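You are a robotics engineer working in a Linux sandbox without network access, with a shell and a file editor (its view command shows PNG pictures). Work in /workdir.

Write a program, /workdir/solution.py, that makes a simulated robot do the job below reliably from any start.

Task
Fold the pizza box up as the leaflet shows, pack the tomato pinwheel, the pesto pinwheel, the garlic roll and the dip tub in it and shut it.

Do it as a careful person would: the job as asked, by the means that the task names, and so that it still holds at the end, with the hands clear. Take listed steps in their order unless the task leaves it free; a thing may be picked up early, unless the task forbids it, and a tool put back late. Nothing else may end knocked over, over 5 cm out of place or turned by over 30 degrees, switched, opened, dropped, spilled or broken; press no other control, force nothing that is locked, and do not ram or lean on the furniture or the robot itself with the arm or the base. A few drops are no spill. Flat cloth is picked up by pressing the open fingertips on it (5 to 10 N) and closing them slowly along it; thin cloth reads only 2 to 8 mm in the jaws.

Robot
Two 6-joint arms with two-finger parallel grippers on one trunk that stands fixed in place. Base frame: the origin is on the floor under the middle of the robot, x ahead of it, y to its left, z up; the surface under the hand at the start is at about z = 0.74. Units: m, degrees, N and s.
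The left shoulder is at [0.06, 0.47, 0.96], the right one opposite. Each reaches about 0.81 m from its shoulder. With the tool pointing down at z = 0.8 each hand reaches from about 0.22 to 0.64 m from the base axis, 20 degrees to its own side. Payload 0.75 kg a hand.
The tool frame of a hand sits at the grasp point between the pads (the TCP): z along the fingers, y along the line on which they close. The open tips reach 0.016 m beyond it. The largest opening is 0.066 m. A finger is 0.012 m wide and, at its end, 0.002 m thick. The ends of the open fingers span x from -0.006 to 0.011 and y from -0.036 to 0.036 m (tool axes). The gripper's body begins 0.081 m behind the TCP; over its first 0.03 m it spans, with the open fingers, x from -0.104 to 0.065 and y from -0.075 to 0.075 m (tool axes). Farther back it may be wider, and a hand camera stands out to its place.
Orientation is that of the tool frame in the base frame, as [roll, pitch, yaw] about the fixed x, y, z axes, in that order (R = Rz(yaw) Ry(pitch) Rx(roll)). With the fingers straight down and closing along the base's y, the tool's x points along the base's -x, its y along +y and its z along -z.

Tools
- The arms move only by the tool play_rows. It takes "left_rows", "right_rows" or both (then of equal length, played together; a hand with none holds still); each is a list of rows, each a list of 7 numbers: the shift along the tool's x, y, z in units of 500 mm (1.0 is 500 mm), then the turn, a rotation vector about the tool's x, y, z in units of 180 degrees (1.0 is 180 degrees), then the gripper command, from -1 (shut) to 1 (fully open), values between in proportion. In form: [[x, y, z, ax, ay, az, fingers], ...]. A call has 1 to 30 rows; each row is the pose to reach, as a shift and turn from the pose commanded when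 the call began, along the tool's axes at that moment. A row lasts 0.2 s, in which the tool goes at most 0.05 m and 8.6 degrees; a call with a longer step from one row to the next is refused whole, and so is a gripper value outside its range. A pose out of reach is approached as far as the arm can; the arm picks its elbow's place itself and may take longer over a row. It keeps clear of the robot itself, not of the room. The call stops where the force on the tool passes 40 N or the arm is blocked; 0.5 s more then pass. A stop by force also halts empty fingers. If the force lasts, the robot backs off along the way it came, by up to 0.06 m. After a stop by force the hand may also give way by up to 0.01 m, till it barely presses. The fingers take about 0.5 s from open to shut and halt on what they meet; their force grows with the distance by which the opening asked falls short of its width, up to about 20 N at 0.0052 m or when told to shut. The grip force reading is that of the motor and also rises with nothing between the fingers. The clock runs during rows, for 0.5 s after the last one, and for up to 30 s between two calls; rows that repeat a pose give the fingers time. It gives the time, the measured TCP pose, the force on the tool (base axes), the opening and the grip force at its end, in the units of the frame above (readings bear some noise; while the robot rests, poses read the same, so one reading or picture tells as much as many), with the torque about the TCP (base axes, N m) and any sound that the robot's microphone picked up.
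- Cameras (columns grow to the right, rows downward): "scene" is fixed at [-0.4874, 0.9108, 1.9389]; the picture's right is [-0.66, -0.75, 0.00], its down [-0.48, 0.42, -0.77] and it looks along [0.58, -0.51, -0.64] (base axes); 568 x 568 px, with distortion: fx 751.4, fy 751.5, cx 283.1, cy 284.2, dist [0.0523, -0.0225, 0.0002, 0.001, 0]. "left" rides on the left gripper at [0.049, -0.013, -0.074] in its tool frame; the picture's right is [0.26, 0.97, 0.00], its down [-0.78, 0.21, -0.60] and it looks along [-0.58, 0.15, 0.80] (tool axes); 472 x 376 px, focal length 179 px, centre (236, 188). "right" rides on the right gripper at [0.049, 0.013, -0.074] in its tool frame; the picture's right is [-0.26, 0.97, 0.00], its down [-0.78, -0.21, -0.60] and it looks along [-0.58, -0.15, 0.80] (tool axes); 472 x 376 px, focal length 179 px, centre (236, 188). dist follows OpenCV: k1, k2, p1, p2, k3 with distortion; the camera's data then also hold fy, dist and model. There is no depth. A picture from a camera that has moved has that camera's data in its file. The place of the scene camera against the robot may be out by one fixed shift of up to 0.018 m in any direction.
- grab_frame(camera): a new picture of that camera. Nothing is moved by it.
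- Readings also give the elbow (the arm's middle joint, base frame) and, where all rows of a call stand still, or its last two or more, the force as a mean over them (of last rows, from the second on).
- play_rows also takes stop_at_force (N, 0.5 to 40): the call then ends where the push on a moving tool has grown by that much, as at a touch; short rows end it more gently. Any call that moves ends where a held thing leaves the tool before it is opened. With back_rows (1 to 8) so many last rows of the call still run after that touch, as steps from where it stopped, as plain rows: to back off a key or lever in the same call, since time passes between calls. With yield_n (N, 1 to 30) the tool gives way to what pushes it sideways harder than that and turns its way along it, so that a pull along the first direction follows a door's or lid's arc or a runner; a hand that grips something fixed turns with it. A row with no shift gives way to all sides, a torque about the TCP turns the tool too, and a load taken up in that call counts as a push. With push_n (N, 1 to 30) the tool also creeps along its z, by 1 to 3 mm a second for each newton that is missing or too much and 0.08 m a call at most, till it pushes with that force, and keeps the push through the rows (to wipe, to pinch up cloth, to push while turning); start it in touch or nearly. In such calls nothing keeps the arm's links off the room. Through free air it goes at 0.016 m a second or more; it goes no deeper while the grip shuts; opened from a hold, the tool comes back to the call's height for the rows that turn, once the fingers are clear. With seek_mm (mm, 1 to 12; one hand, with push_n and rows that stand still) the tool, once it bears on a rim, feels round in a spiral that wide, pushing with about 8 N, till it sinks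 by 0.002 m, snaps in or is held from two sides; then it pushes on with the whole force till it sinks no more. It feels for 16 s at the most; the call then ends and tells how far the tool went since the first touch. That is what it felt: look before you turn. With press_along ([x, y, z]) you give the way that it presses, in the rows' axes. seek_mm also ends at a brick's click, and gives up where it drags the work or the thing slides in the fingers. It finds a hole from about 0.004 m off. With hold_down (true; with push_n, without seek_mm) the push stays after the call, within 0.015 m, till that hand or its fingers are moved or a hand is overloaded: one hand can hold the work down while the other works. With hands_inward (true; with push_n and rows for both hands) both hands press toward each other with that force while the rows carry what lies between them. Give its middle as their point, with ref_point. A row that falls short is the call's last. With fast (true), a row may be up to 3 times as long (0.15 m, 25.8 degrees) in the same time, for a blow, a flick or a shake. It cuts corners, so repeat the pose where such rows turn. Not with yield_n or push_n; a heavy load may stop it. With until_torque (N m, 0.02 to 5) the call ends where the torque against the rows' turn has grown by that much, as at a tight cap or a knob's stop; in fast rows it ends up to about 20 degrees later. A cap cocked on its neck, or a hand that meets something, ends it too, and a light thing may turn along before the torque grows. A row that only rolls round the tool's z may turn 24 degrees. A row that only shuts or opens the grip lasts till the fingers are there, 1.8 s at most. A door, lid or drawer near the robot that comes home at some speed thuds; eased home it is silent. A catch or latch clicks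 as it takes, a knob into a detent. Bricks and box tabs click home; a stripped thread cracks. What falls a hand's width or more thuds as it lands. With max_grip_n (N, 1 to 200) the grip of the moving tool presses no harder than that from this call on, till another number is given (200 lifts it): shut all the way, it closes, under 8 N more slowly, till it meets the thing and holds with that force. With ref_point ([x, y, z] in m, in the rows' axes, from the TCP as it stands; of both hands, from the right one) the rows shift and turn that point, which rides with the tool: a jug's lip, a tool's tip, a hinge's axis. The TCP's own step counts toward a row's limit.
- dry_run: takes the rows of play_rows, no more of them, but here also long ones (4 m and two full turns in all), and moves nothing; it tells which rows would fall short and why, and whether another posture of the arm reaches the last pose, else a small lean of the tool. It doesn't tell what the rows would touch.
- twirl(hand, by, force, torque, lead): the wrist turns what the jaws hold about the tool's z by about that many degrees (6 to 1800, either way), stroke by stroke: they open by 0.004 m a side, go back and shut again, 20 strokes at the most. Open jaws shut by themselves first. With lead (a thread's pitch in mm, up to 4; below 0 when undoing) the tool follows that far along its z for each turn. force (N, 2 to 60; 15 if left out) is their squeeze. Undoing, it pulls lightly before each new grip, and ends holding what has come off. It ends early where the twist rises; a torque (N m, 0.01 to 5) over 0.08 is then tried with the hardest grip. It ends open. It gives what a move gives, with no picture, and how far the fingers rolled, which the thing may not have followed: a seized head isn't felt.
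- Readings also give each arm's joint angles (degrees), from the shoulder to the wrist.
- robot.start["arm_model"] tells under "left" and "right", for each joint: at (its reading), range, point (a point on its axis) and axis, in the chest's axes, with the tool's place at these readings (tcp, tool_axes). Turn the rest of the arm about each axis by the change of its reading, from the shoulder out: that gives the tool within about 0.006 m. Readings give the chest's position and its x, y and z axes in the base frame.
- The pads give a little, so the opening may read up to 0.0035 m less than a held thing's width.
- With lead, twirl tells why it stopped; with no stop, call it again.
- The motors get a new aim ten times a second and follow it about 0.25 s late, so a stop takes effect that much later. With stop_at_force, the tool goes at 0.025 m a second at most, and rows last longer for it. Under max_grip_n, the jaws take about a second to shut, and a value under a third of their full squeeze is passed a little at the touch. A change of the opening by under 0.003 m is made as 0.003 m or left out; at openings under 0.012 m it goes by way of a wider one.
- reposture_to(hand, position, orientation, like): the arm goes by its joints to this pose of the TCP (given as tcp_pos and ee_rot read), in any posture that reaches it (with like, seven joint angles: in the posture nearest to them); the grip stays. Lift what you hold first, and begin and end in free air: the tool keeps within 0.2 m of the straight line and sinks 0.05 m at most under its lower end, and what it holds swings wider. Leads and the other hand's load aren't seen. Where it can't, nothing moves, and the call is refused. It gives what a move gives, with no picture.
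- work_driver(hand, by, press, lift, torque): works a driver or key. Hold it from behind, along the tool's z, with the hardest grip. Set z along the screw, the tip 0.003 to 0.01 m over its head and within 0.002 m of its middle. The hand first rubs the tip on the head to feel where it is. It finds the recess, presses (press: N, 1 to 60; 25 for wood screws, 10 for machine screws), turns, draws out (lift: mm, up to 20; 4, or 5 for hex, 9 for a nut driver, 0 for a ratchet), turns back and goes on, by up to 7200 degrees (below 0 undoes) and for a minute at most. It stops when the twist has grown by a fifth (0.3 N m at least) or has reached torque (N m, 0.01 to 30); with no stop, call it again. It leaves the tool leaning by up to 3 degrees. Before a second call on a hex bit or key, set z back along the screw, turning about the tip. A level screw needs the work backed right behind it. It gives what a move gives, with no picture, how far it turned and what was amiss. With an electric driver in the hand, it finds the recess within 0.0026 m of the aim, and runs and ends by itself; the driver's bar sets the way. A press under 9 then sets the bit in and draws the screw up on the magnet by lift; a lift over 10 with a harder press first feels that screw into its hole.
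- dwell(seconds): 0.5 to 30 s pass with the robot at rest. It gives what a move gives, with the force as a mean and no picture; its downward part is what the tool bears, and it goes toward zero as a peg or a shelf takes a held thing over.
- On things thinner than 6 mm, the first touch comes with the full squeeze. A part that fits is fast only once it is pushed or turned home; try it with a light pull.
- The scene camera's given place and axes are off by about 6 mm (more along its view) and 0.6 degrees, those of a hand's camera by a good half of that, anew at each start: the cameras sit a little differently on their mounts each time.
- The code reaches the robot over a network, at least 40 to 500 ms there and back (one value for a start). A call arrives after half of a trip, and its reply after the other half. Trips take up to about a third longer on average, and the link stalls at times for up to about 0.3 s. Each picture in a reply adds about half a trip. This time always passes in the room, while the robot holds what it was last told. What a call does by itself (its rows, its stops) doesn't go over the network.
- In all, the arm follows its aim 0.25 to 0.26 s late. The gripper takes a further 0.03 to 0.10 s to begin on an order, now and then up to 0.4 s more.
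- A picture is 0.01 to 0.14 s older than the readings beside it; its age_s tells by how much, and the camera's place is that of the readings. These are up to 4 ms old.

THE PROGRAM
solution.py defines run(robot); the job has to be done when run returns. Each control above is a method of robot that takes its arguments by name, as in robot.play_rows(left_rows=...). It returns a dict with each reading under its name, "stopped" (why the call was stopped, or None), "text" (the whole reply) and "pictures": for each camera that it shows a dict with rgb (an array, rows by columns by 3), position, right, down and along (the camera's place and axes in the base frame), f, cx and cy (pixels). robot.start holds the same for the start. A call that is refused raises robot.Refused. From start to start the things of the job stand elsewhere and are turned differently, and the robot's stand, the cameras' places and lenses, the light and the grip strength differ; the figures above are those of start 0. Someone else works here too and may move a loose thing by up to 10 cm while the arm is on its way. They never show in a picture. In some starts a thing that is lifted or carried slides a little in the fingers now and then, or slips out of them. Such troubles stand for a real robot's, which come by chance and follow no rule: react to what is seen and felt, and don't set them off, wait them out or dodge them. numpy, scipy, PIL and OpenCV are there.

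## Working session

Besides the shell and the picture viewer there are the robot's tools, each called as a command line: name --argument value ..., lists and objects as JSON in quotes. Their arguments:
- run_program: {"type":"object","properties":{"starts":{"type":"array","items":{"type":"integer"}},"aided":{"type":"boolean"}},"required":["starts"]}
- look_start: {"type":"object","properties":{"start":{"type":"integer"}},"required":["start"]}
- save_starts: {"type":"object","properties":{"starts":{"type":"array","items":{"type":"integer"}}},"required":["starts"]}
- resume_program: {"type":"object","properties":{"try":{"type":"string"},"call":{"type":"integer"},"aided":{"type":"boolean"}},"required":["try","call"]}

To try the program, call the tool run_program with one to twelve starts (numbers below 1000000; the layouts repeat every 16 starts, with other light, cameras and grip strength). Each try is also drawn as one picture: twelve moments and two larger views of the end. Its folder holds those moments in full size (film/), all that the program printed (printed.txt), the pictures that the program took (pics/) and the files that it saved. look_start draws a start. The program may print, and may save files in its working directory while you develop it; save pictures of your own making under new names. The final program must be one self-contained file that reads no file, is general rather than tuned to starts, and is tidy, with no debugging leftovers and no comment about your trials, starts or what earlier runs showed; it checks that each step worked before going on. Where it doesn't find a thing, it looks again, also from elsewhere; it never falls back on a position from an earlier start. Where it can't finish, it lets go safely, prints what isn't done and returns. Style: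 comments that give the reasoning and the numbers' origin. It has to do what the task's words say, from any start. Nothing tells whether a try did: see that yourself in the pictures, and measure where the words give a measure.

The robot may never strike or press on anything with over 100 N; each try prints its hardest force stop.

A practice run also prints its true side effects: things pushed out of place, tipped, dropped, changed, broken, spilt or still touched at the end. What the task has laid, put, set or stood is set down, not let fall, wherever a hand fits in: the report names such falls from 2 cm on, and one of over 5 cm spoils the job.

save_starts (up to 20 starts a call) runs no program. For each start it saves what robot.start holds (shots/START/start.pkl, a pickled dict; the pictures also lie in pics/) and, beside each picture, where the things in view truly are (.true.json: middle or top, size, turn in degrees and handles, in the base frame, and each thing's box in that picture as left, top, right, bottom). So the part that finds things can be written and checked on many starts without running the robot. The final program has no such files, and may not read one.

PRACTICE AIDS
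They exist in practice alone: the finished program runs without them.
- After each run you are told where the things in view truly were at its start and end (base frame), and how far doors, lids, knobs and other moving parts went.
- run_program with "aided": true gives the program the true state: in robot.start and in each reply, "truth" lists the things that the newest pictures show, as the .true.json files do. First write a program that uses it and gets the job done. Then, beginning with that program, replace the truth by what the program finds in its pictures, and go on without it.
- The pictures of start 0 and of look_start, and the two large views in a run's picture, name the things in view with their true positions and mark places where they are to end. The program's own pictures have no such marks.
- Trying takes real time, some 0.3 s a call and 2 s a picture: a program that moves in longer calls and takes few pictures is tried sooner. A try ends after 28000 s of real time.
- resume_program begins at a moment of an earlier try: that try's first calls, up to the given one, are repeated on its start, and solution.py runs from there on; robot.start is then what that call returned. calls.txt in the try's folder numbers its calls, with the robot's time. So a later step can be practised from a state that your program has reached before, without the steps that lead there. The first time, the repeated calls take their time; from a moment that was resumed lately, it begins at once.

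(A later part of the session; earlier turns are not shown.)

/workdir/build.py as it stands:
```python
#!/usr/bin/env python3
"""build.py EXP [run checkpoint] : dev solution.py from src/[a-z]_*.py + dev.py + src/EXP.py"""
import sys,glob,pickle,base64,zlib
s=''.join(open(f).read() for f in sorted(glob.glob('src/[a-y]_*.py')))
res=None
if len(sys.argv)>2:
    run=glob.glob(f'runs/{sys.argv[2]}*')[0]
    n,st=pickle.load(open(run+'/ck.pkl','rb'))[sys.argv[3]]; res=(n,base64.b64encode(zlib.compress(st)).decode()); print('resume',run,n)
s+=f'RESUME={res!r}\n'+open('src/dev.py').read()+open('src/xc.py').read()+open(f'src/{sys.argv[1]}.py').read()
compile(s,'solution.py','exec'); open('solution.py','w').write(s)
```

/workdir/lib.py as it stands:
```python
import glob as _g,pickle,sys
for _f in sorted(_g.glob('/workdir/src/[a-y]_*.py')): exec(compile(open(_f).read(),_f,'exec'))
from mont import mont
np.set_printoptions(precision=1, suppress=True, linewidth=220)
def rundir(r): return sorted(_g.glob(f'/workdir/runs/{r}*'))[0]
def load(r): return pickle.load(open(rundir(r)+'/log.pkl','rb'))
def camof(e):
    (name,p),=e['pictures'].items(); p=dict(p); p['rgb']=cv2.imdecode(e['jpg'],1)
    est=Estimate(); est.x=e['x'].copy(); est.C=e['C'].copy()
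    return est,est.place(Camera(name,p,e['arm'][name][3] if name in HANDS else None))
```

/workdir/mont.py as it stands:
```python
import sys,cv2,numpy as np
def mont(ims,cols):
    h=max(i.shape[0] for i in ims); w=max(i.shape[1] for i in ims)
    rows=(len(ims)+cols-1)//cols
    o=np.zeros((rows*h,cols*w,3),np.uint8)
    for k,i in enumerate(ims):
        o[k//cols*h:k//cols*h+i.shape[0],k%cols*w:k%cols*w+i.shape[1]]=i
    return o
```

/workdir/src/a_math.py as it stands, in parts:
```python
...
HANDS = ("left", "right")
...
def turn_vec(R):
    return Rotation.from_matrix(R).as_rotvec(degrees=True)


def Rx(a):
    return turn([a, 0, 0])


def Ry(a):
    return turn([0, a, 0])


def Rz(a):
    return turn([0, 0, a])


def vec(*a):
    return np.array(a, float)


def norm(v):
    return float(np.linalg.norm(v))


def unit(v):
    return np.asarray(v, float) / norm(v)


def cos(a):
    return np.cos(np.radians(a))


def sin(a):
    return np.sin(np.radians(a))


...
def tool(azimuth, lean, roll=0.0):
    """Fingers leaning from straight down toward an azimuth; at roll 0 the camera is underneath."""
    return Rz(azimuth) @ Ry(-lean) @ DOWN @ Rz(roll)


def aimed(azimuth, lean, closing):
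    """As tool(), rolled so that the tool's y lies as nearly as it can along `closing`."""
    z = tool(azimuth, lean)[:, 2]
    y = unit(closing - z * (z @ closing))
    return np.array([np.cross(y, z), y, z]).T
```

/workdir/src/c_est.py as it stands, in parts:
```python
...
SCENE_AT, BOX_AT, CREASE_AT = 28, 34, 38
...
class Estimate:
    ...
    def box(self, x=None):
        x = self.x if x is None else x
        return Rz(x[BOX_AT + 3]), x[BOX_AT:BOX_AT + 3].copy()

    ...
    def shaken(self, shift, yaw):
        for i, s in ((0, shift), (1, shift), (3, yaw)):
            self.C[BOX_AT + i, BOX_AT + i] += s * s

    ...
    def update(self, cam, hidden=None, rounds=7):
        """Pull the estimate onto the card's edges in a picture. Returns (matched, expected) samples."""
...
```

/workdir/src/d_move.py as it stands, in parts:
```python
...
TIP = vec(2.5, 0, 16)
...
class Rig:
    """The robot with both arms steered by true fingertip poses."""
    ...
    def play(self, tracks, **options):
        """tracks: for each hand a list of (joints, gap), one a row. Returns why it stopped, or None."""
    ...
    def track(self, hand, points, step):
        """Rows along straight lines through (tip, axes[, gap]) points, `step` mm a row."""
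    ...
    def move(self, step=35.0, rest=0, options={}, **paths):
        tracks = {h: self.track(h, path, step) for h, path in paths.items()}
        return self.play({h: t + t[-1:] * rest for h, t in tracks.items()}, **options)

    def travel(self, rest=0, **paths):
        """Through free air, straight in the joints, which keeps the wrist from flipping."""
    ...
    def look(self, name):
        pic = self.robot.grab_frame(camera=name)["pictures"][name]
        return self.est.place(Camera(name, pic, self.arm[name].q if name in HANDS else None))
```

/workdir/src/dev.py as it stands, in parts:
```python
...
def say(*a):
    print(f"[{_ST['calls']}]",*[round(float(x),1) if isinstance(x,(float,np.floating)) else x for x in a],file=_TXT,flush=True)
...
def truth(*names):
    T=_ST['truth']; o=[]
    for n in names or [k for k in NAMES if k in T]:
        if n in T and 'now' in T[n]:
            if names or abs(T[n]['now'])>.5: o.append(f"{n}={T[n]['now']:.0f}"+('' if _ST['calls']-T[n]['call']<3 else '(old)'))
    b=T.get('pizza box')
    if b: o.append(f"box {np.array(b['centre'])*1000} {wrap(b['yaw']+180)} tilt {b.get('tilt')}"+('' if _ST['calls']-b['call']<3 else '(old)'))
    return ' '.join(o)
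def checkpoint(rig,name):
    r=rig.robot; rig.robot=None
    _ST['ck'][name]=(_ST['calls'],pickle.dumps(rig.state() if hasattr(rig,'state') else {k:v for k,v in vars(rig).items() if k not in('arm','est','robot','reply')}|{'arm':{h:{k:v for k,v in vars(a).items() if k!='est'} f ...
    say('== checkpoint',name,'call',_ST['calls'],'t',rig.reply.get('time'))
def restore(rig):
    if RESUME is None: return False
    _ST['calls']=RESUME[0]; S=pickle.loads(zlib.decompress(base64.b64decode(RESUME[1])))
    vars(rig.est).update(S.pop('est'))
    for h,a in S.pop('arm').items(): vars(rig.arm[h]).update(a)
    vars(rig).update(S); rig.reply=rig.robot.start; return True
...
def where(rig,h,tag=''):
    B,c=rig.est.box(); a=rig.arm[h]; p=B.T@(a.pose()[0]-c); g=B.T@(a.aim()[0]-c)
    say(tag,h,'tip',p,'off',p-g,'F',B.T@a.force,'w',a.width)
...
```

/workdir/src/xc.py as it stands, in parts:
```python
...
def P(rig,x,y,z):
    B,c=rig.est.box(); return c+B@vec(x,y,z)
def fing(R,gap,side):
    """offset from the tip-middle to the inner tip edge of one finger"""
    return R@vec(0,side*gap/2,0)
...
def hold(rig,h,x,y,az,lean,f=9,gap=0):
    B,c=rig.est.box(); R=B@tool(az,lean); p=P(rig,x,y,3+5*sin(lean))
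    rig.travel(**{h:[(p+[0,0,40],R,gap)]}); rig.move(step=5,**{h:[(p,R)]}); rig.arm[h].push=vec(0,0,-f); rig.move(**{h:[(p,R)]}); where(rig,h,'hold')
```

View /workdir/start0/pics/000_scene.png

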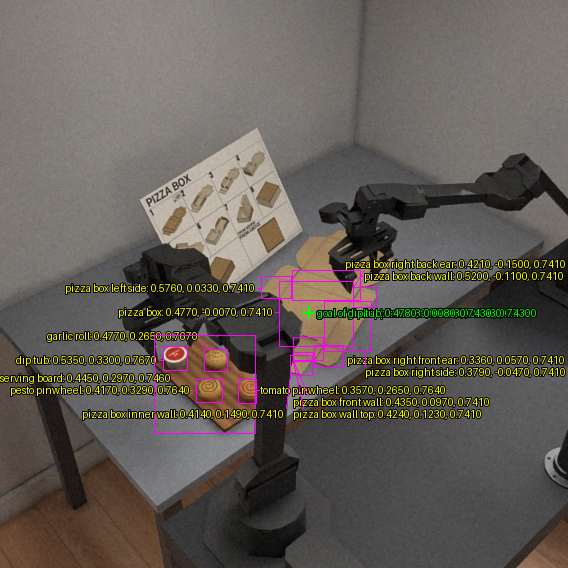

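```bash
cd /workdir && ls v | head -80; ls runs/008_start13; cat runs/008_start13/log.txt | tail -70; cat shots/13/pics/*scene*.true.json | head -c 6000
```

```text
003_start12.png
003_start13.png
a.png
b.png
l.png
m.png
calls.txt
ck.pkl
film
film.png
log.pkl
log.txt
pics
printed.txt
solution.py
[55] --- 15 8 [ 61.   39.1  97.6 -20.9  36.5 -18.5]
[58] [-14.4  -1.4  -3.9] right tip [-119.4  -50.6    3.4] off [-2.4 -0.6 -1. ] F [-7.9 -7.4  6.8] w 30.2
[59]  right tip [-113.5  -52.2    3.6] off [ 3.5 -2.2 -0.8] F [-10.2  -5.7   2.6] w 31.0
[60] 2 right tip [-112.7  -52.3    4.5] off [ 4.3 -2.3 -1.9] F [-5.8 -2.5 -5.5] w 31.0
[60] near=2 box [437. -17. 741.] 7.0 tilt 0
[61] 4 right tip [-112.4  -52.5    5.2] off [ 4.4 -2.5 -3.2] F [-7.6 -2.6 -7.3] w 31.0
[61] near=3 box [437. -17. 741.] 7.0 tilt 0
[62] 7 right tip [-111.9  -52.5    7.7] off [ 4.6 -2.5 -3.7] F [-6.4 -2.8 -7.3] w 31.0
[62] near=6 box [437. -17. 741.] 7.0 tilt 0
[63] 11 right tip [-111.3  -52.8   11.1] off [ 4.5 -2.8 -4.3] F [-4.7  0.4 -7.9] w 31.0
[63] near=9 box [438. -17. 742.] 7.0 tilt 0
[64] 16 right tip [-102.   -51.    26.2] off [12.4 -1.   5.8] F [ 2.3  3.  -3.4] w 30.1
[64] near=-0 box [438. -17. 741.] 7.0 tilt 0
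[66] near=-0 box [438. -17. 741.] 7.0 tilt 0
[66] --- 30 4 [ 66.6  38.1 104.3 -52.5  33.5  14.7]
[69] [-12.9  -1.3  -7.5] right tip [-121.1  -48.6    7.5] off [-2.5  1.4 -1. ] F [-7.8 -6.8  7.1] w 30.1
[70]  right tip [-114.7  -52.7    7.9] off [ 3.8 -2.7 -0.6] F [-3.9 -5.4  2.5] w 30.1
[71] 2 right tip [-113.3  -52.4   12.8] off [ 5.2 -2.4  2.3] F [ 0.9  1.7 -5.6] w 30.1
[71] near=0 box [438. -17. 741.] 7.0 tilt 0
[72] 4 right tip [-112.3  -52.3   15.7] off [ 6.1 -2.3  3.2] F [ 1.6  3.3 -5.1] w 30.1
[72] near=0 box [438. -17. 741.] 7.0 tilt 0
[73] 7 right tip [-112.2  -52.8   17.4] off [ 5.8 -2.8  1.9] F [ 1.9  2.1 -6.2] w 30.1
[73] near=0 box [438. -17. 741.] 7.0 tilt 0
[74] 11 right tip [-111.8  -52.5   21.3] off [ 5.5 -2.5  1.8] F [-0.8 -0.9 -5.6] w 30.1
[74] near=0 box [438. -17. 741.] 7.0 tilt 0
[75] 16 right tip [-110.8  -51.9   28.1] off [ 5.1 -1.9  3.6] F [-0.7  0.7 -5.7] w 30.1
[75] near=0 box [438. -17. 741.] 7.0 tilt 0
[77] near=0 box [438. -17. 741.] 7.0 tilt 0
[77] --- 30 8 [ 66.6  38.1 104.3 -52.5  33.5  14.7]
[80] [-12.9  -1.3  -7.5] right tip [-121.8  -49.2    7.4] off [-3.3  0.8 -1.1] F [-6.8 -5.5  7.9] w 30.1
[81]  right tip [-112.9  -56.1    8.2] off [ 5.6 -6.1 -0.3] F [-6.3 -3.4  2.7] w 30.6
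[82] 2 right tip [-108.5  -56.    13.8] off [ 9.9 -6.   3.3] F [ 0.8  0.5 -4.3] w 30.1
[82] near=-0 box [438. -17. 741.] 7.0 tilt 0
[83] 4 right tip [-107.2  -55.9   16.1] off [11.2 -5.9  3.6] F [ 0.9  1.9 -5.2] w 30.1
[83] near=-0 box [438. -17. 741.] 7.0 tilt 0
[84] 7 right tip [-106.9  -55.8   20. ] off [11.1 -5.8  4.5] F [ 2.   3.1 -5.3] w 30.1
[84] near=0 box [438. -17. 741.] 7.0 tilt 0
[85] 11 right tip [-106.8  -56.2   23.3] off [10.5 -6.2  3.8] F [-0.4 -0.6 -4.4] w 30.1
[85] near=0 box [438. -17. 741.] 7.0 tilt 0
[86] 16 right tip [-104.6  -56.2   28.3] off [11.3 -6.2  3.7] F [-0.5  0.  -5.2] w 30.1
[86] near=0 box [438. -17. 741.] 7.0 tilt 0
[88] near=0 box [438. -17. 741.] 7.0 tilt 0
[88] --- 42 4 [ 71.1  39.7 107.7 -74.8  39.1  39.1]
[91] [-11.1  -1.1 -10. ] right tip [-121.2  -49.8   10.6] off [-0.9  0.2 -0.7] F [-3.3 -5.   3.8] w 30.1
[92]  right tip [-116.4  -52.1   11.1] off [ 4.  -2.1 -0.2] F [-3.2 -5.5  2.4] w 30.1
[93] 2 right tip [-114.4  -52.4   16.4] off [ 5.9 -2.4  3. ] F [ 2.3  5.6 -6.4] w 30.1
[93] near=0 box [438. -17. 741.] 7.0 tilt 0
[94] 4 right tip [-114.5  -54.6   17. ] off [ 5.7 -4.6  1.6] F [ 2.1  5.9 -5.8] w 30.1
[94] near=0 box [438. -17. 741.] 7.0 tilt 0
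[95] 7 right tip [-115.1  -57.1   18.5] off [ 4.8 -7.1  0.1] F [ 1.4  3.3 -5.4] w 30.1
[95] near=0 box [438. -17. 741.] 7.0 tilt 0
[96] 11 right tip [-114.8  -57.1   22.4] off [ 4.3 -7.1  0. ] F [ 1.2  1.2 -5.4] w 30.1
[96] near=0 box [438. -17. 741.] 7.0 tilt 0
[97] 16 right tip [-114.1  -56.4   28.5] off [ 3.6 -6.4  1.1] F [ 0.2  1.2 -5.2] w 30.1
[97] near=0 box [438. -17. 741.] 7.0 tilt 0
[99] near=0 box [438. -17. 741.] 7.0 tilt 0
[99] --- 42 8 [ 71.1  39.7 107.7 -74.8  39.1  39.1]
[102] [-11.1  -1.1 -10. ] right tip [-123.8  -48.9   10.2] off [-3.5  1.1 -1.2] F [-6.8 -6.3  8.1] w 29.9
[103]  right tip [-114.9  -54.2   11.5] off [ 5.5 -4.2  0.1] F [-6.1 -3.9  2.2] w 30.6
[104] 2 right tip [-110.   -57.2   17.8] off [10.3 -7.2  4.4] F [ 2.   3.5 -5. ] w 30.1
[104] near=-0 box [438. -17. 741.] 7.0 tilt 0
[105] 4 right tip [-108.8  -59.8   19.9] off [11.3 -9.8  4.5] F [ 1.8  4.2 -5.2] w 30.1
[105] near=-0 box [438. -17. 741.] 7.0 tilt 0
[106] 7 right tip [-108.8  -60.1   22.4] off [ 11.  -10.1   4. ] F [ 2.5  5.1 -6.5] w 30.1
[106] near=0 box [438. -17. 741.] 7.0 tilt 0
[107] 11 right tip [-108.9  -60.    25. ] off [ 10.2 -10.    2.6] F [ 2.3  4.  -6.1] w 30.1
[107] near=0 box [438. -17. 741.] 7.0 tilt 0
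[108] 16 right tip [-107.2  -61.    30.9] off [ 10.5 -11.    3.5] F [-0.1  2.8 -5.1] w 30.1
[108] near=0 box [438. -17. 741.] 7.0 tilt 0
[110] near=0 box [438. -17. 741.] 7.0 tilt 0
{"time_s": 0.0, "things": [{"name": "pizza box", "centre": [0.416, -0.017, 0.741], "size": [0.163, 0.173, 0.003], "yaw": -172.0, "tilt": 0, "foot_top_z": [0.74, 0.743], "box": [215, 247, 371, 372]}, {"name": "tomato pinwheel", "centre": [0.354, 0.251, 0.764], "size": [0.054, 0.054, 0.024], "yaw": -53.0, "tilt": 0, "foot_top_z": [0.752, 0.776], "box": [178, 436, 224, 476]}, {"name": "pizza box inside", "top": [0.416, -0.019, 0.743], "size": [0.136, 0.136], "yaw": -172.0}, {"name": "pesto pinwheel", "centre": [0.406, 0.321, 0.764], "size": [0.054, 0.054, 0.024], "yaw": 77.0, "tilt": 0, "foot_top_z": [0.752, 0.776]}, {"name": "garlic roll", "centre": [0.473, 0.264, 0.767], "size": [0.051, 0.051, 0.03], "yaw": -83.0, "tilt": 0, "foot_top_z": [0.752, 0.782], "box": [102, 393, 144, 434]}, {"name": "dip tub", "centre": [0.523, 0.335, 0.767], "size": [0.051, 0.051, 0.03], "yaw": -83.0, "tilt": 0, "foot_top_z": [0.752, 0.781]}, {"name": "serving board", "centre": [0.437, 0.293, 0.746], "size": [0.136, 0.25, 0.012], "yaw": -83.0, "tilt": 0, "foot_top_z": [0.74, 0.752], "box": [59, 367, 243, 552]}, {"name": "pizza box right side", "centre": [0.31, -0.032, 0.741], "moves": "turns", "axis": [-0.15, 0.99, 0.0], "pivot": [0.335, -0.029, 0.741], "now": 0.0, "shut_open": [90.0, 0.0], "box": [317, 287, 401, 387]}, {"name": "pizza box right front ear", "centre": [0.294, 0.079, 0.741], "handles": [[0.295, 0.102, 0.741]], "moves": "turns", "axis": [0.99, 0.15, 0.0], "pivot": [0.297, 0.05, 0.741], "now": -0.0, "shut_open": [90.0, 0.0], "box": [298, 371, 350, 418]}, {"name": "pizza box right back ear", "centre": [0.327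, -0.142, 0.741], "handles": [[0.334, -0.163, 0.741]], "moves": "turns", "axis": [-0.99, -0.15, 0.0], "pivot": [0.322, -0.115, 0.741], "now": 0.0, "shut_open": [90.0, 0.0], "box": [371, 263, 410, 299]}, {"name": "pizza box front wall", "centre": [0.399, 0.094, 0.741], "moves": "turns", "axis": [0.99, 0.15, 0.0], "pivot": [0.403, 0.069, 0.741], "now": -0.0, "shut_open": [90.0, 0.0], "box": [194, 325, 317, 402]}, {"name": "pizza box back wall", "centre": [0.432, -0.127, 0.741], "moves": "turns", "axis": [-0.99, -0.15, 0.0], "pivot": [0.428, -0.103, 0.741], "now": -0.0, "shut_open": [90.0, 0.0], "box": [276, 227, 384, 286]}, {"name": "pizza box wall top", "centre": [0.395, 0.122, 0.741], "moves": "turns", "axis": [0.99, 0.15, 0.0], "pivot": [0.396, 0.118, 0.741], "now": -0.0, "shut_open": [90.0, 0.0], "box": [194, 351, 297, 404]}, {"name": "pizza box inner wall", "centre": [0.391, 0.149, 0.741], "handles": [[0.389, 0.166, 0.741]], "moves": "turns", "axis": [0.99, 0.15, 0.0], "pivot": [0.395, 0.125, 0.741], "now": 0.0, "shut_open": [90.0, 0.0], "box": [176, 355, 294, 433]}, {"name": "pizza box right lid wing", "centre": [0.353, -0.25, 0.741], "handles": [[0.34, -0.264, 0.741]], "moves": "turns", "axis": [-0.15, 0.99, 0.0], "pivot": [0.371, -0.244, 0.741], "now": 0.0, "shut_open": [90.0, 0.0], "box": [383, 201, 441, 262]}, {"name": "pizza box left side", "centre": [0.521, -0.001, 0.741], "moves": "turns", "axis": [0.15, -0.99, 0.0], "pivot": [0.496, -0.005, 0.741], "now": 0.0, "shut_open": [90.0, 0.0], "box": [187, 237, 274, 323]}]}
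```

View /workdir/v/l.png

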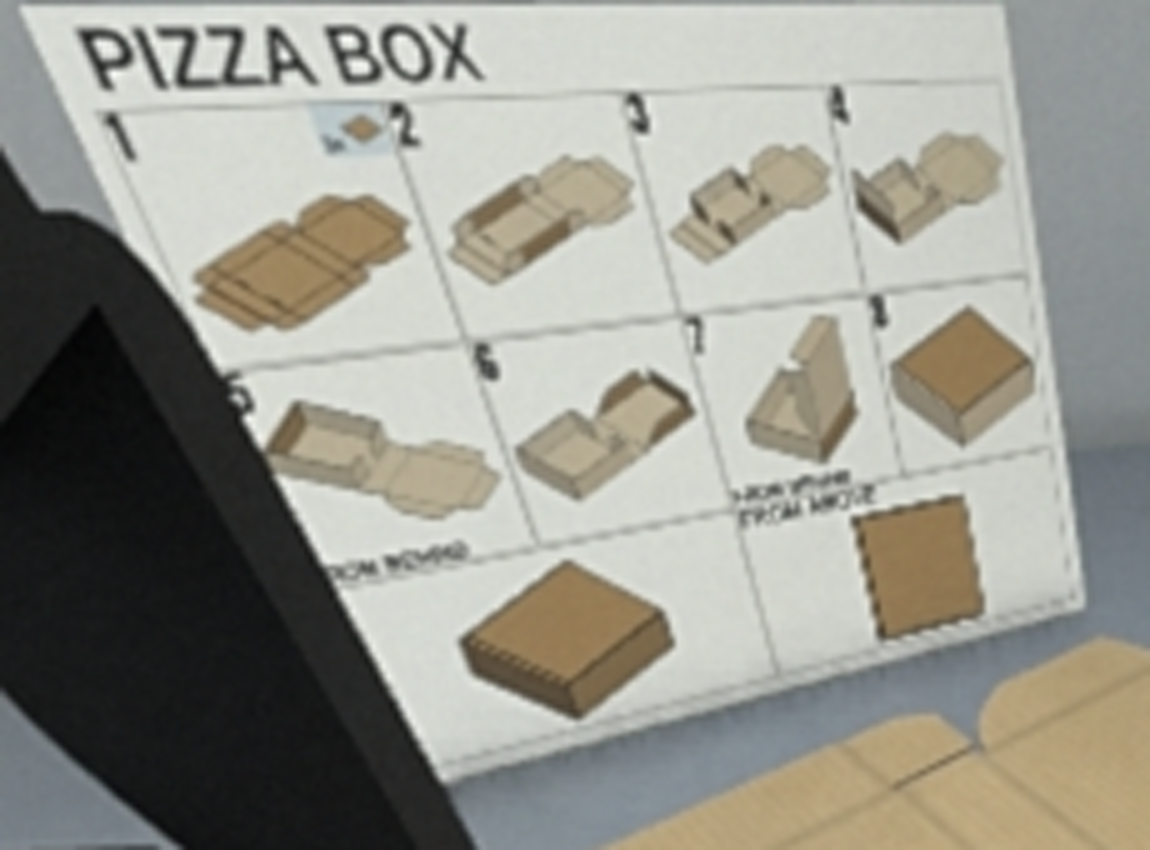

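View /workdir/runs/008_start13/film.png

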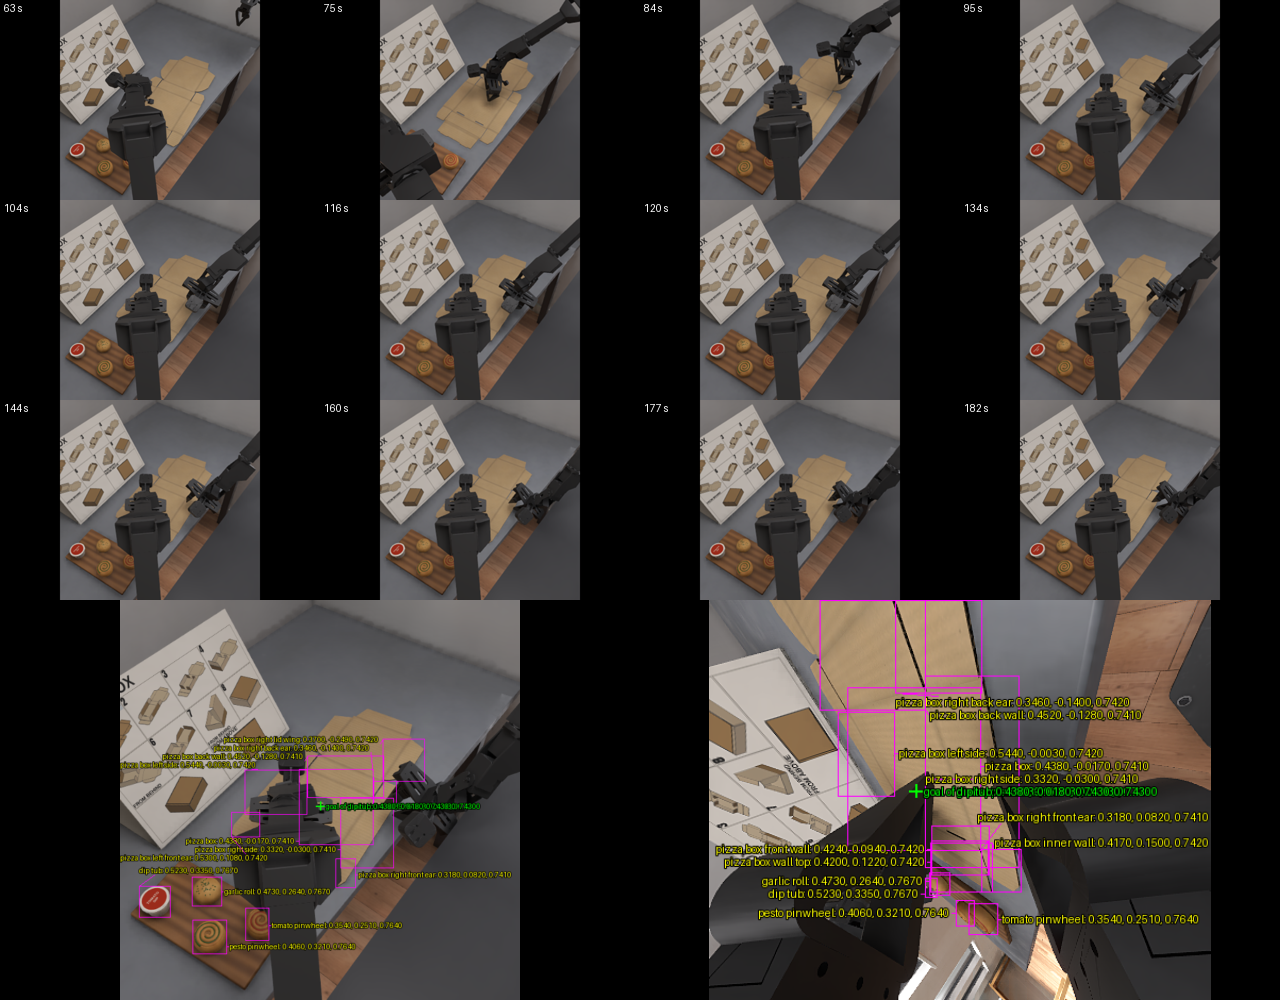

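```bash
cd /workdir && cat >> src/xc.py <<'EOF'
def drag2(rig,to,yaw,f=5):
    e=rig.est; B,c=e.box()
    pts={'left':(P(rig,-10,50,4),tool(-55,20)),'right':(P(rig,0,-210,4),tool(35,10))}
    rig.travel(**{h:[(p+[0,0,40],R,0)] for h,(p,R) in pts.items()})
    rig.move(step=6,**{h:[(p,R)] for h,(p,R) in pts.items()})
    for a in rig.arm.values(): a.push=vec(0,0,-f)
    rig.move(**{h:[(p,R)] for h,(p,R) in pts.items()})
    Q=Rz(yaw-e.x[BOX_AT+3]); c2=vec(*to,c[2]); new={h:(c2+Q@(p-c),R) for h,(p,R) in pts.items()}
    for h,a in rig.arm.items(): a.push=vec(0,0,-f)+0.7*f*unit(new[h][0]-pts[h][0])
    n=max(norm(new[h][0]-pts[h][0]) for h in HANDS)/6
    rig.play({h:rig.track(h,[new[h]],norm(new[h][0]-pts[h][0])/np.ceil(n)+1e-6) for h in HANDS})
    e.x[BOX_AT:BOX_AT+2]=to; e.x[BOX_AT+3]=yaw
    for h,a in rig.arm.items(): where(rig,h,'dragged'); a.push=vec(0,0,0)
    rig.move(step=12,**{h:[(p+[0,0,70],R)] for h,(p,R) in new.items()}); e.shaken(8,4)
    say(e.update(rig.look('left')),e.update(rig.look('right')),e.x[BOX_AT:BOX_AT+4],truth())
def ori(d,closing):
    z=unit(d); y=unit(closing-z*(z@closing)); return np.array([np.cross(y,z),y,z]).T
EOF
cat > src/x2.py <<'EOF'
def main(robot):
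    rig=_ST['rig']=Rig(robot); e=rig.est; restore(rig)
    drag2(rig,(378,-10),0)
    checkpoint(rig,'dragged')
    hold(rig,'left',30,50,-60,30,10,0)
    checkpoint(rig,'held')
    B,c=e.box(); a=rig.arm['right']
    R=B@ori(vec(.2,.35,-1),vec(-1,0,0)); o=fing(R,66,1)
    T=lambda x,z:(P(rig,x,-40,z)-o,R,66)
    def arc(t,r=50,dz=0): return T(-81.5-r*cos(t)-1.5*sin(t)+2*(t<60),1.5+r*sin(t)-1.5*cos(t)+dz)
    rig.travel(right=[T(-140,80)])
    for top in(20,45,70,90,110,130):
        rig.move(step=8,right=[T(-140,60),T(-140,-10)]); where(rig,'right',o)
        for t in range(0,top+1,10 if top<50 else 5):
            pass
        ts=np.linspace(0,top,int(top/5)+1)
        rig.move(step=4,right=[arc(t,50,-10) if t<60 else arc(t,42) for t in ts],rest=1); where(rig,'right',top); say('asked',top,truth())
        rig.move(step=6,right=[arc(t,56) for t in ts[::-1][:6]]+[T(-145,60)]); rig.look('scene'); say('   released',truth()); where(rig,'right')
    robot.dwell(seconds=20); rig.look('scene'); say('   20 s',truth())
    checkpoint(rig,'near')
EOF
./build.py x2 005 cal
```

```text
resume runs/005_start13 33
```

resume_program --try "runs/005_start13" --call 33 --aided true

```text
start 13: the program ran to its end; ended at 193 s after 41 calls; force stops 0; side effects: pizza box is still touched; picture: runs/009_start13/film.png
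truly, at the start (base frame, m): pizza box middle [0.416, -0.017, 0.741], turned -172.0 degrees; tomato pinwheel middle [0.354, 0.251, 0.764], turned -53.0 degrees; pizza box inside top [0.416, -0.019, 0.743], turned -172.0 degrees; pesto pinwheel middle [0.406, 0.321, 0.764], turned 77.0 degrees; garlic roll middle [0.473, 0.264, 0.767], turned -83.0 degrees; dip tub middle [0.523, 0.335, 0.767], turned -83.0 degrees; serving board middle [0.437, 0.293, 0.746], turned -83.0 degrees; pizza box right side middle [0.31, -0.032, 0.741], turned to 0.0 degrees (shut 90.0, open 0.0); pizza box right front ear middle [0.294, 0.079, 0.741], turned to -0.0 degrees (shut 90.0, open 0.0); pizza box right back ear middle [0.327, -0.142, 0.741], turned to 0.0 degrees (shut 90.0, open 0.0); pizza box front wall middle [0.399, 0.094, 0.741], turned to -0.0 degrees (shut 90.0, open 0.0); pizza box back wall middle [0.432, -0.127, 0.741], turned to -0.0 degrees (shut 90.0, open 0.0); pizza box wall top middle [0.395, 0.122, 0.741], turned to -0.0 degrees (shut 90.0, open 0.0); pizza box inner wall middle [0.391, 0.149, 0.741], turned to 0.0 degrees (shut 90.0, open 0.0); pizza box right lid wing middle [0.353, -0.25, 0.741], turned to 0.0 degrees (shut 90.0, open 0.0); pizza box left side middle [0.521, -0.001, 0.741], turned to 0.0 degrees (shut 90.0, open 0.0)
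truly, at the end (base frame, m): pizza box middle [0.382, -0.01, 0.741], turned -174.0 degrees; tomato pinwheel middle [0.354, 0.251, 0.764], turned -53.0 degrees; pizza box inside top [0.382, -0.012, 0.743], turned -174.0 degrees; pesto pinwheel middle [0.406, 0.321, 0.764], turned 77.0 degrees; garlic roll middle [0.473, 0.264, 0.767], turned -83.0 degrees; dip tub middle [0.523, 0.335, 0.767], turned -83.0 degrees; pizza box front wall middle [0.37, 0.101, 0.741], turned to 0.0 degrees (shut 90.0, open 0.0); pizza box wall top middle [0.367, 0.129, 0.742], turned to -0.0 degrees (shut 90.0, open 0.0); pizza box right side middle [0.276, -0.022, 0.742], turned to 1.2 degrees (shut 90.0, open 0.0); pizza box left front ear middle [0.476, 0.113, 0.742], turned to 0.0 degrees (shut 90.0, open 0.0); pizza box left side middle [0.488, 0.001, 0.742], turned to 0.1 degrees (shut 90.0, open 0.0); pizza box right back ear middle [0.289, -0.133, 0.742], turned to 0.0 degrees (shut 90.0, open 0.0); pizza box inner wall middle [0.364, 0.157, 0.742], turned to -0.0 degrees (shut 90.0, open 0.0); pizza box right front ear middle [0.264, 0.09, 0.742], turned to -0.0 degrees (shut 90.0, open 0.0); pizza box back wall middle [0.395, -0.121, 0.741], turned to 0.0 degrees (shut 90.0, open 0.0); pizza box left back ear middle [0.5, -0.109, 0.742], turned to 0.0 degrees (shut 90.0, open 0.0)
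truly, parts that move: pizza box right side turns from 90 (shut) to 0 (open) degrees: 0 at the start, 0 to 4.8 on the way, 1.2 at the end; pizza box right front ear turns from 90 (shut) to 0 (open) degrees: -0 at the start, -0 to -0 on the way, -0 at the end; pizza box right back ear turns from 90 (shut) to 0 (open) degrees: 0 at the start, 0 to 0.1 on the way, 0 at the end; pizza box front wall turns from 90 (shut) to 0 (open) degrees: -0 at the start, -0 to -0 on the way, 0 at the end; pizza box back wall turns from 90 (shut) to 0 (open) degrees: -0 at the start, -0 to -0 on the way, 0 at the end; pizza box wall top turns from 90 (shut) to 0 (open) degrees: -0 at the start, -0 to -0 on the way, -0 at the end; pizza box inner wall turns from 90 (shut) to 0 (open) degrees: 0 at the start, 0 to 0 on the way, -0 at the end; pizza box right lid wing turns from 90 (shut) to 0 (open) degrees: 0 at the start, 0 to 0.1 on the way, 0.1 at the end
```

```bash
cd /workdir && cat $(ls -d runs/* | tail -1)/log.txt
```

```text
[37] dragged left tip [-15.   54.2   4.4] off [-5.   4.2  0.4] F [ 4.3 -2.8  1. ] w 0.0
[37] dragged right tip [  -2.9 -213.2    4.1] off [-2.9 -3.2  0.1] F [8.3 1.9 1.5] w 0.0
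[40] (181, 198) (137, 153) [384.5 -11.5 740.    4.6] box [381. -12. 742.] 5.0 tilt 0
[40] == checkpoint dragged call 40 t 78.2
[43] hold left tip [31.3 51.5  5.4] off [ 1.3  1.5 -0.1] F [ 0.4 -1.  10.8] w 0.0
[43] == checkpoint held call 43 t 83.3
[45] [-32.5  -0.6  -5.8] right tip [-107.9  -40.    -1.9] off [-0.3  2.   2.3] F [-5.2 -7.1  8. ] w 65.9
[46] 20 right tip [-98.6 -42.6   9.7] off [-4.  -0.5 -3.3] F [-2.3  0.7 -7.4] w 66.1
[46] asked 20 near=5 box [381. -11. 741.] 5.0 tilt 0
[48]    released near=1 box [381. -11. 741.] 5.0 tilt 0
[48]  right tip [-113.4  -44.1   64.3] off [-0.9 -2.1 -1.5] F [ 1.2 -0.3 -4.9] w 66.1
[49] [-32.5  -0.6  -5.8] right tip [-106.4  -41.3   -1.7] off [1.1 0.8 2.5] F [-4.2 -6.5  7.6] w 65.9
[50] 45 right tip [-83.7 -42.1  31.5] off [-0.2 -0.1 -0.1] F [-0.7 -0.3 -6.3] w 66.1
[50] asked 45 near=1 box [382. -11. 741.] 6.0 tilt 0
[52]    released near=1 box [382. -11. 741.] 6.0 tilt 0
[52]  right tip [-112.9  -42.6   65. ] off [-0.3 -0.5 -0.8] F [ 6.1  5.2 -5.2] w 66.1
[53] [-32.5  -0.6  -5.8] right tip [-106.   -42.1   -1.7] off [ 1.6 -0.1  2.5] F [-5.2 -6.4  8.3] w 65.9
[55] 70 right tip [-65.2 -41.6  46.6] off [-0.3  0.4  0.4] F [-4.7 -4.7  0.1] w 66.1
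[55] asked 70 near=1 box [382. -10. 741.] 6.0 tilt 0
[57]    released near=1 box [382. -10. 741.] 6.0 tilt 0
[57]  right tip [-112.   -42.4   65.8] off [ 0.6 -0.3  0. ] F [ 3.4  6.1 -4.4] w 66.1
[58] [-32.5  -0.6  -5.8] right tip [-106.5  -41.3   -1.6] off [1.1 0.7 2.6] F [-4.  -4.9  6.7] w 65.9
[60] 90 right tip [-50.9 -41.8  48.6] off [-0.3  0.2 -0.7] F [-5.1 -5.5  2.1] w 66.1
[60] asked 90 near=1 box [382. -10. 741.] 6.0 tilt 0
[62]    released near=1 box [382. -10. 741.] 6.0 tilt 0
[62]  right tip [-111.3  -41.2   66.1] off [1.3 0.8 0.4] F [ 4.8  5.9 -4. ] w 66.1
[63] [-32.5  -0.6  -5.8] right tip [-105.7  -41.7   -1.9] off [1.9 0.3 2.3] F [-4.1 -6.4  7.5] w 65.9
[65] 110 right tip [-36.2 -40.8  47.1] off [-0.1  1.2 -0.1] F [-6.2 -5.6  1.7] w 66.1
[65] asked 110 near=1 box [382. -10. 741.] 6.0 tilt 0
[67]    released near=1 box [382. -10. 741.] 6.0 tilt 0
[67]  right tip [-112.1  -42.2   65.4] off [ 0.5 -0.2 -0.4] F [ 3.6  3.8 -4.3] w 66.1
[68] [-32.5  -0.6  -5.8] right tip [-107.3  -41.    -1.5] off [0.3 1.  2.7] F [-4.5 -6.4  8.3] w 65.9
[70] 130 right tip [-23.1 -42.   39.7] off [ 0.2  0.  -0.8] F [-5.5 -5.9  1.9] w 66.1
[70] asked 130 near=1 box [382. -10. 741.] 6.0 tilt 0
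[72]    released near=1 box [382. -10. 741.] 6.0 tilt 0
[72]  right tip [-113.1  -42.2   65. ] off [-0.6 -0.2 -0.8] F [ 4.5  7.3 -3.6] w 66.1
[74]    20 s near=1 box [382. -10. 741.] 6.0 tilt 0
[74] == checkpoint near call 74 t 172.0
```

```bash
cd /workdir && ls runs/009_start13/film runs/009_start13/pics; python3 -c "
from lib import *
L=load('009')
ims=[cv2.imdecode(e['jpg'],1)[...,::-1] for e in L if 'jpg' in e][:2]
import glob
f=sorted(glob.glob('runs/009*/film/*'))
ims=[cv2.resize(i,None,fx=1.5,fy=1.5) for i in ims]
cv2.imwrite('v/a.png',np.hstack(ims))
"
```

```text
runs/009_start13/film:
00_63s.png
01_76s.png
02_83s.png
03_97s.png
04_105s.png
05_118s.png
06_123s.png
07_138s.png
08_154s.png
09_172s.png
10_193s.png
11_193s.png

runs/009_start13/pics:
051_left.json
051_left.png
052_right.json
052_right.png
063_scene.json
063_scene.png
068_scene.json
068_scene.png
074_scene.json
074_scene.png
080_scene.json
080_scene.png
086_scene.json
086_scene.png
092_scene.json
092_scene.png
095_scene.json
095_scene.png
```

View /workdir/runs/009_start13/film.png

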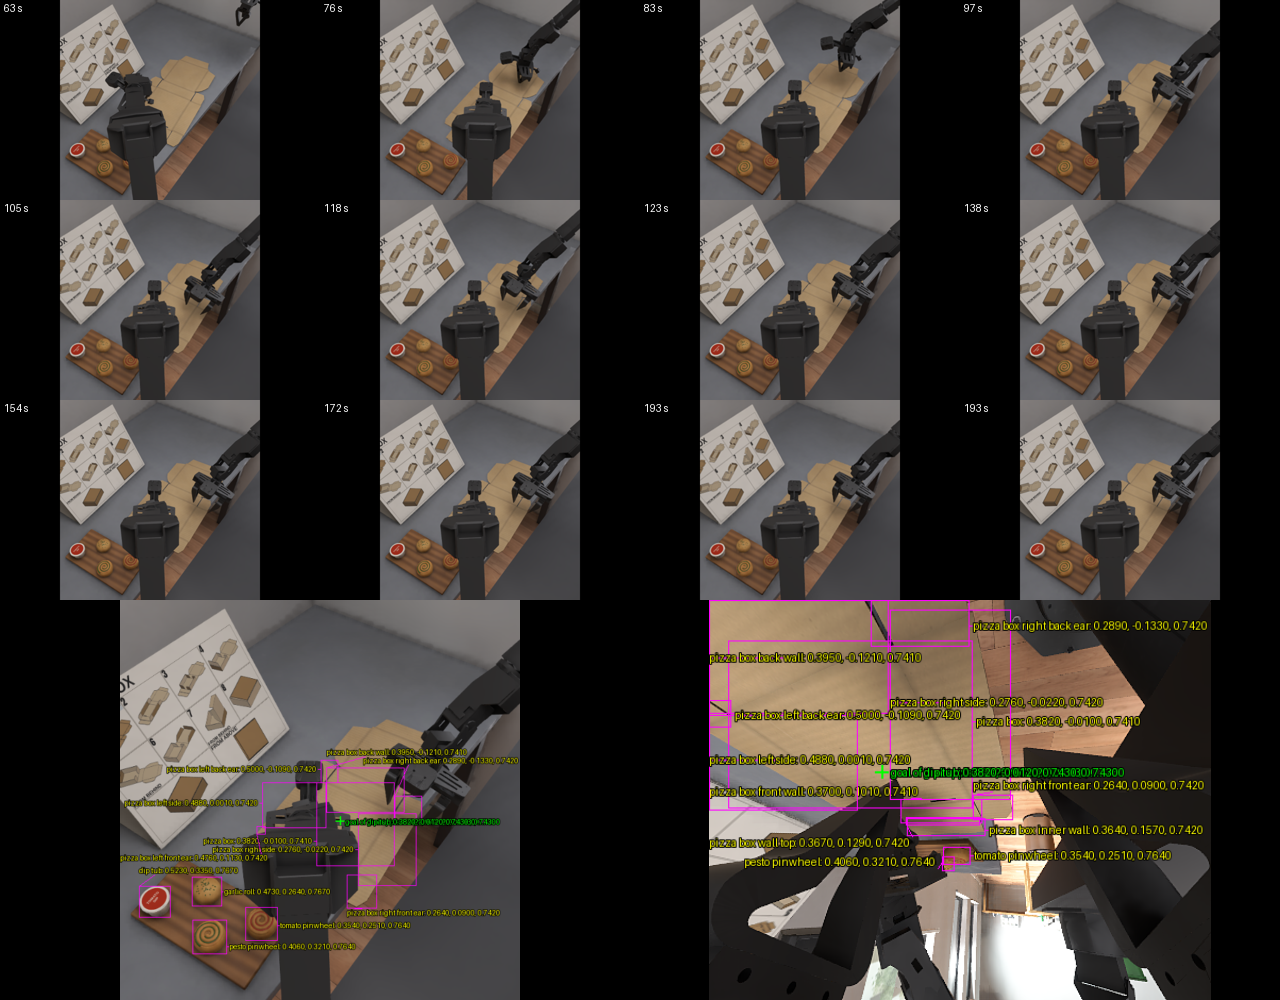

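View /workdir/v/a.png

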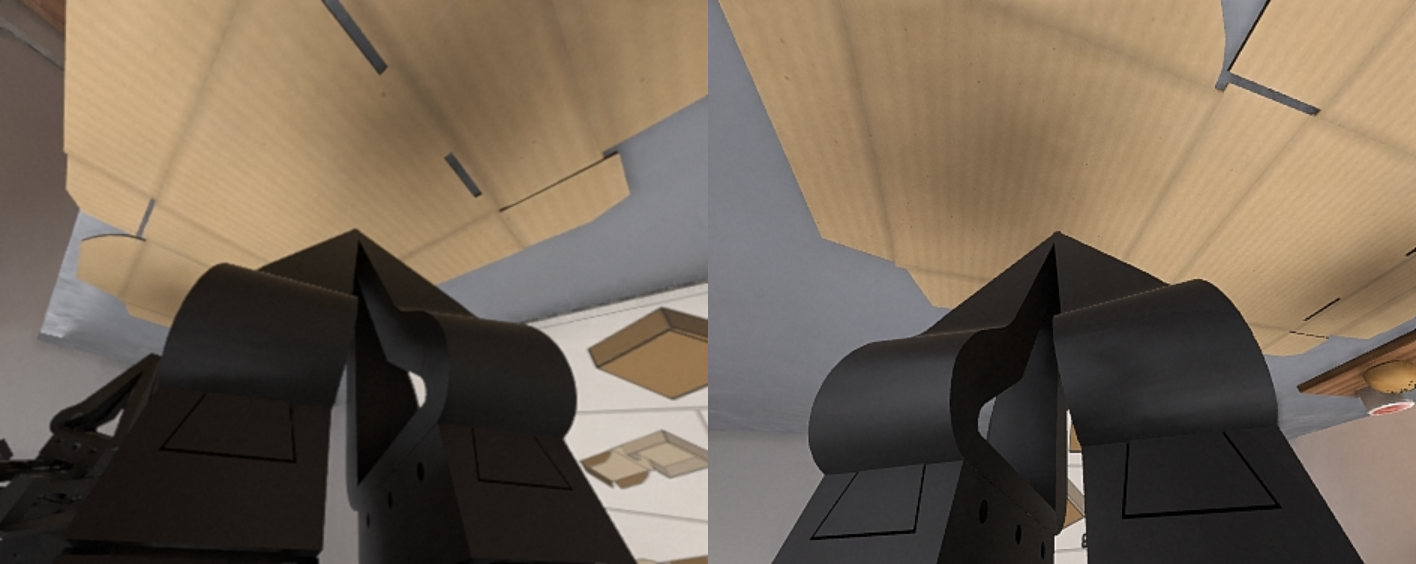

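```bash
cd /workdir && python3 -c "
from lib import *
L=[e for e in load('009') if 'jpg' in e]
est,cam=camof(L[0])
def hit(cam,u,z):
    d=cam.R@np.r_[(np.array(u)-cam.centre)/cam.f,1]; return cam.p+d*(z-cam.p[2])/d[2]
for u in((80/1.5,210/1.5),(42/1.5,335/1.5),(60/1.5,270/1.5)): print(hit(cam,u,740))
est,cam=camof(L[2])
cv2.imwrite('v/a.png',cv2.resize(cam.rgb[...,::-1],None,fx=2,fy=2))
print(cam.p)
"
cat > src/x3.py <<'EOF'
def dry(rig,h,p,R):
    a=rig.arm[h]; p0,R0=a.sent; p=p-R@TIP
    d=rig.robot.r.dry_run(**{h+'_rows':[np.r_[R0.T@(p-p0)/500,turn_vec(R0.T@R)/180,1].tolist()]})
    return d['text']
def main(robot):
    rig=_ST['rig']=Rig(robot); e=rig.est; restore(rig)
    rig.travel(right=[(vec(330,-60,860),ori(vec(.3,.4,-1),vec(-1,0,0)))])
    for L in(20,30,40):
        for lam in(0,25,45):
            R=Ry(-L)@Rx(lam)@aimed(0,0,vec(-1,0,0)); o=fing(R,66,1)
            for x in(215,230,245,260,275,290):
                t=dry(rig,'right',vec(x,-60,728)-o,R); say(L,lam,x,t.replace('\n',' | ')[:230])
                if 'short' not in t or 'no row' in t.lower(): break
EOF
./build.py x3 005 cal
```

```text
[ 273.7 -166.7  740. ]
[ 277.2 -628.5  740. ]
[ 273.5 -300.8  740. ]
[  54.3  468.3 1519.9]
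resume runs/005_start13 33
```

resume_program --try "runs/005_start13" --call 33 --aided true

```text
start 13: the program ran to its end; ended at 73 s after 48 calls; force stops 0; side effects: none; picture: runs/010_start13/film.png
truly, at the start (base frame, m): pizza box middle [0.416, -0.017, 0.741], turned -172.0 degrees; tomato pinwheel middle [0.354, 0.251, 0.764], turned -53.0 degrees; pizza box inside top [0.416, -0.019, 0.743], turned -172.0 degrees; pesto pinwheel middle [0.406, 0.321, 0.764], turned 77.0 degrees; garlic roll middle [0.473, 0.264, 0.767], turned -83.0 degrees; dip tub middle [0.523, 0.335, 0.767], turned -83.0 degrees; serving board middle [0.437, 0.293, 0.746], turned -83.0 degrees; pizza box right side middle [0.31, -0.032, 0.741], turned to 0.0 degrees (shut 90.0, open 0.0); pizza box right front ear middle [0.294, 0.079, 0.741], turned to -0.0 degrees (shut 90.0, open 0.0); pizza box right back ear middle [0.327, -0.142, 0.741], turned to 0.0 degrees (shut 90.0, open 0.0); pizza box front wall middle [0.399, 0.094, 0.741], turned to -0.0 degrees (shut 90.0, open 0.0); pizza box back wall middle [0.432, -0.127, 0.741], turned to -0.0 degrees (shut 90.0, open 0.0); pizza box wall top middle [0.395, 0.122, 0.741], turned to -0.0 degrees (shut 90.0, open 0.0); pizza box inner wall middle [0.391, 0.149, 0.741], turned to 0.0 degrees (shut 90.0, open 0.0); pizza box right lid wing middle [0.353, -0.25, 0.741], turned to 0.0 degrees (shut 90.0, open 0.0); pizza box left side middle [0.521, -0.001, 0.741], turned to 0.0 degrees (shut 90.0, open 0.0)
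truly, at the end (base frame, m): pizza box middle [0.416, -0.017, 0.741], turned -172.0 degrees; tomato pinwheel middle [0.354, 0.251, 0.764], turned -53.0 degrees; pizza box inside top [0.416, -0.019, 0.743], turned -172.0 degrees; pesto pinwheel middle [0.406, 0.321, 0.764], turned 77.0 degrees; garlic roll middle [0.473, 0.264, 0.767], turned -83.0 degrees; dip tub middle [0.523, 0.335, 0.767], turned -83.0 degrees; pizza box right side middle [0.31, -0.032, 0.741], turned to 0.0 degrees (shut 90.0, open 0.0); pizza box right back ear middle [0.327, -0.142, 0.741], turned to 0.0 degrees (shut 90.0, open 0.0); pizza box back wall middle [0.432, -0.127, 0.741], turned to -0.0 degrees (shut 90.0, open 0.0); pizza box right front ear middle [0.294, 0.079, 0.741], turned to -0.0 degrees (shut 90.0, open 0.0); pizza box front wall middle [0.399, 0.094, 0.741], turned to -0.0 degrees (shut 90.0, open 0.0); pizza box right lid wing middle [0.353, -0.25, 0.741], turned to 0.0 degrees (shut 90.0, open 0.0); pizza box wall top middle [0.395, 0.122, 0.741], turned to -0.0 degrees (shut 90.0, open 0.0); pizza box left side middle [0.521, -0.001, 0.741], turned to 0.0 degrees (shut 90.0, open 0.0); pizza box lid middle [0.447, -0.233, 0.741], turned to 0.0 degrees (shut 90.0, open 0.0); pizza box left back ear middle [0.537, -0.111, 0.741], turned to 0.0 degrees (shut 90.0, open 0.0)
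truly, parts that move: pizza box right side turns from 90 (shut) to 0 (open) degrees: 0 at the start, 0 to 0 on the way, 0 at the end; pizza box right front ear turns from 90 (shut) to 0 (open) degrees: -0 at the start, -0 to -0 on the way, -0 at the end; pizza box right back ear turns from 90 (shut) to 0 (open) degrees: 0 at the start, 0 to 0 on the way, 0 at the end; pizza box front wall turns from 90 (shut) to 0 (open) degrees: -0 at the start, -0 to -0 on the way, -0 at the end; pizza box back wall turns from 90 (shut) to 0 (open) degrees: -0 at the start, -0 to -0 on the way, -0 at the end; pizza box wall top turns from 90 (shut) to 0 (open) degrees: -0 at the start, -0 to -0 on the way, -0 at the end; pizza box inner wall turns from 90 (shut) to 0 (open) degrees: 0 at the start, 0 to 0 on the way, 0 at the end; pizza box right lid wing turns from 90 (shut) to 0 (open) degrees: 0 at the start, 0 to 0 on the way, 0 at the end
```

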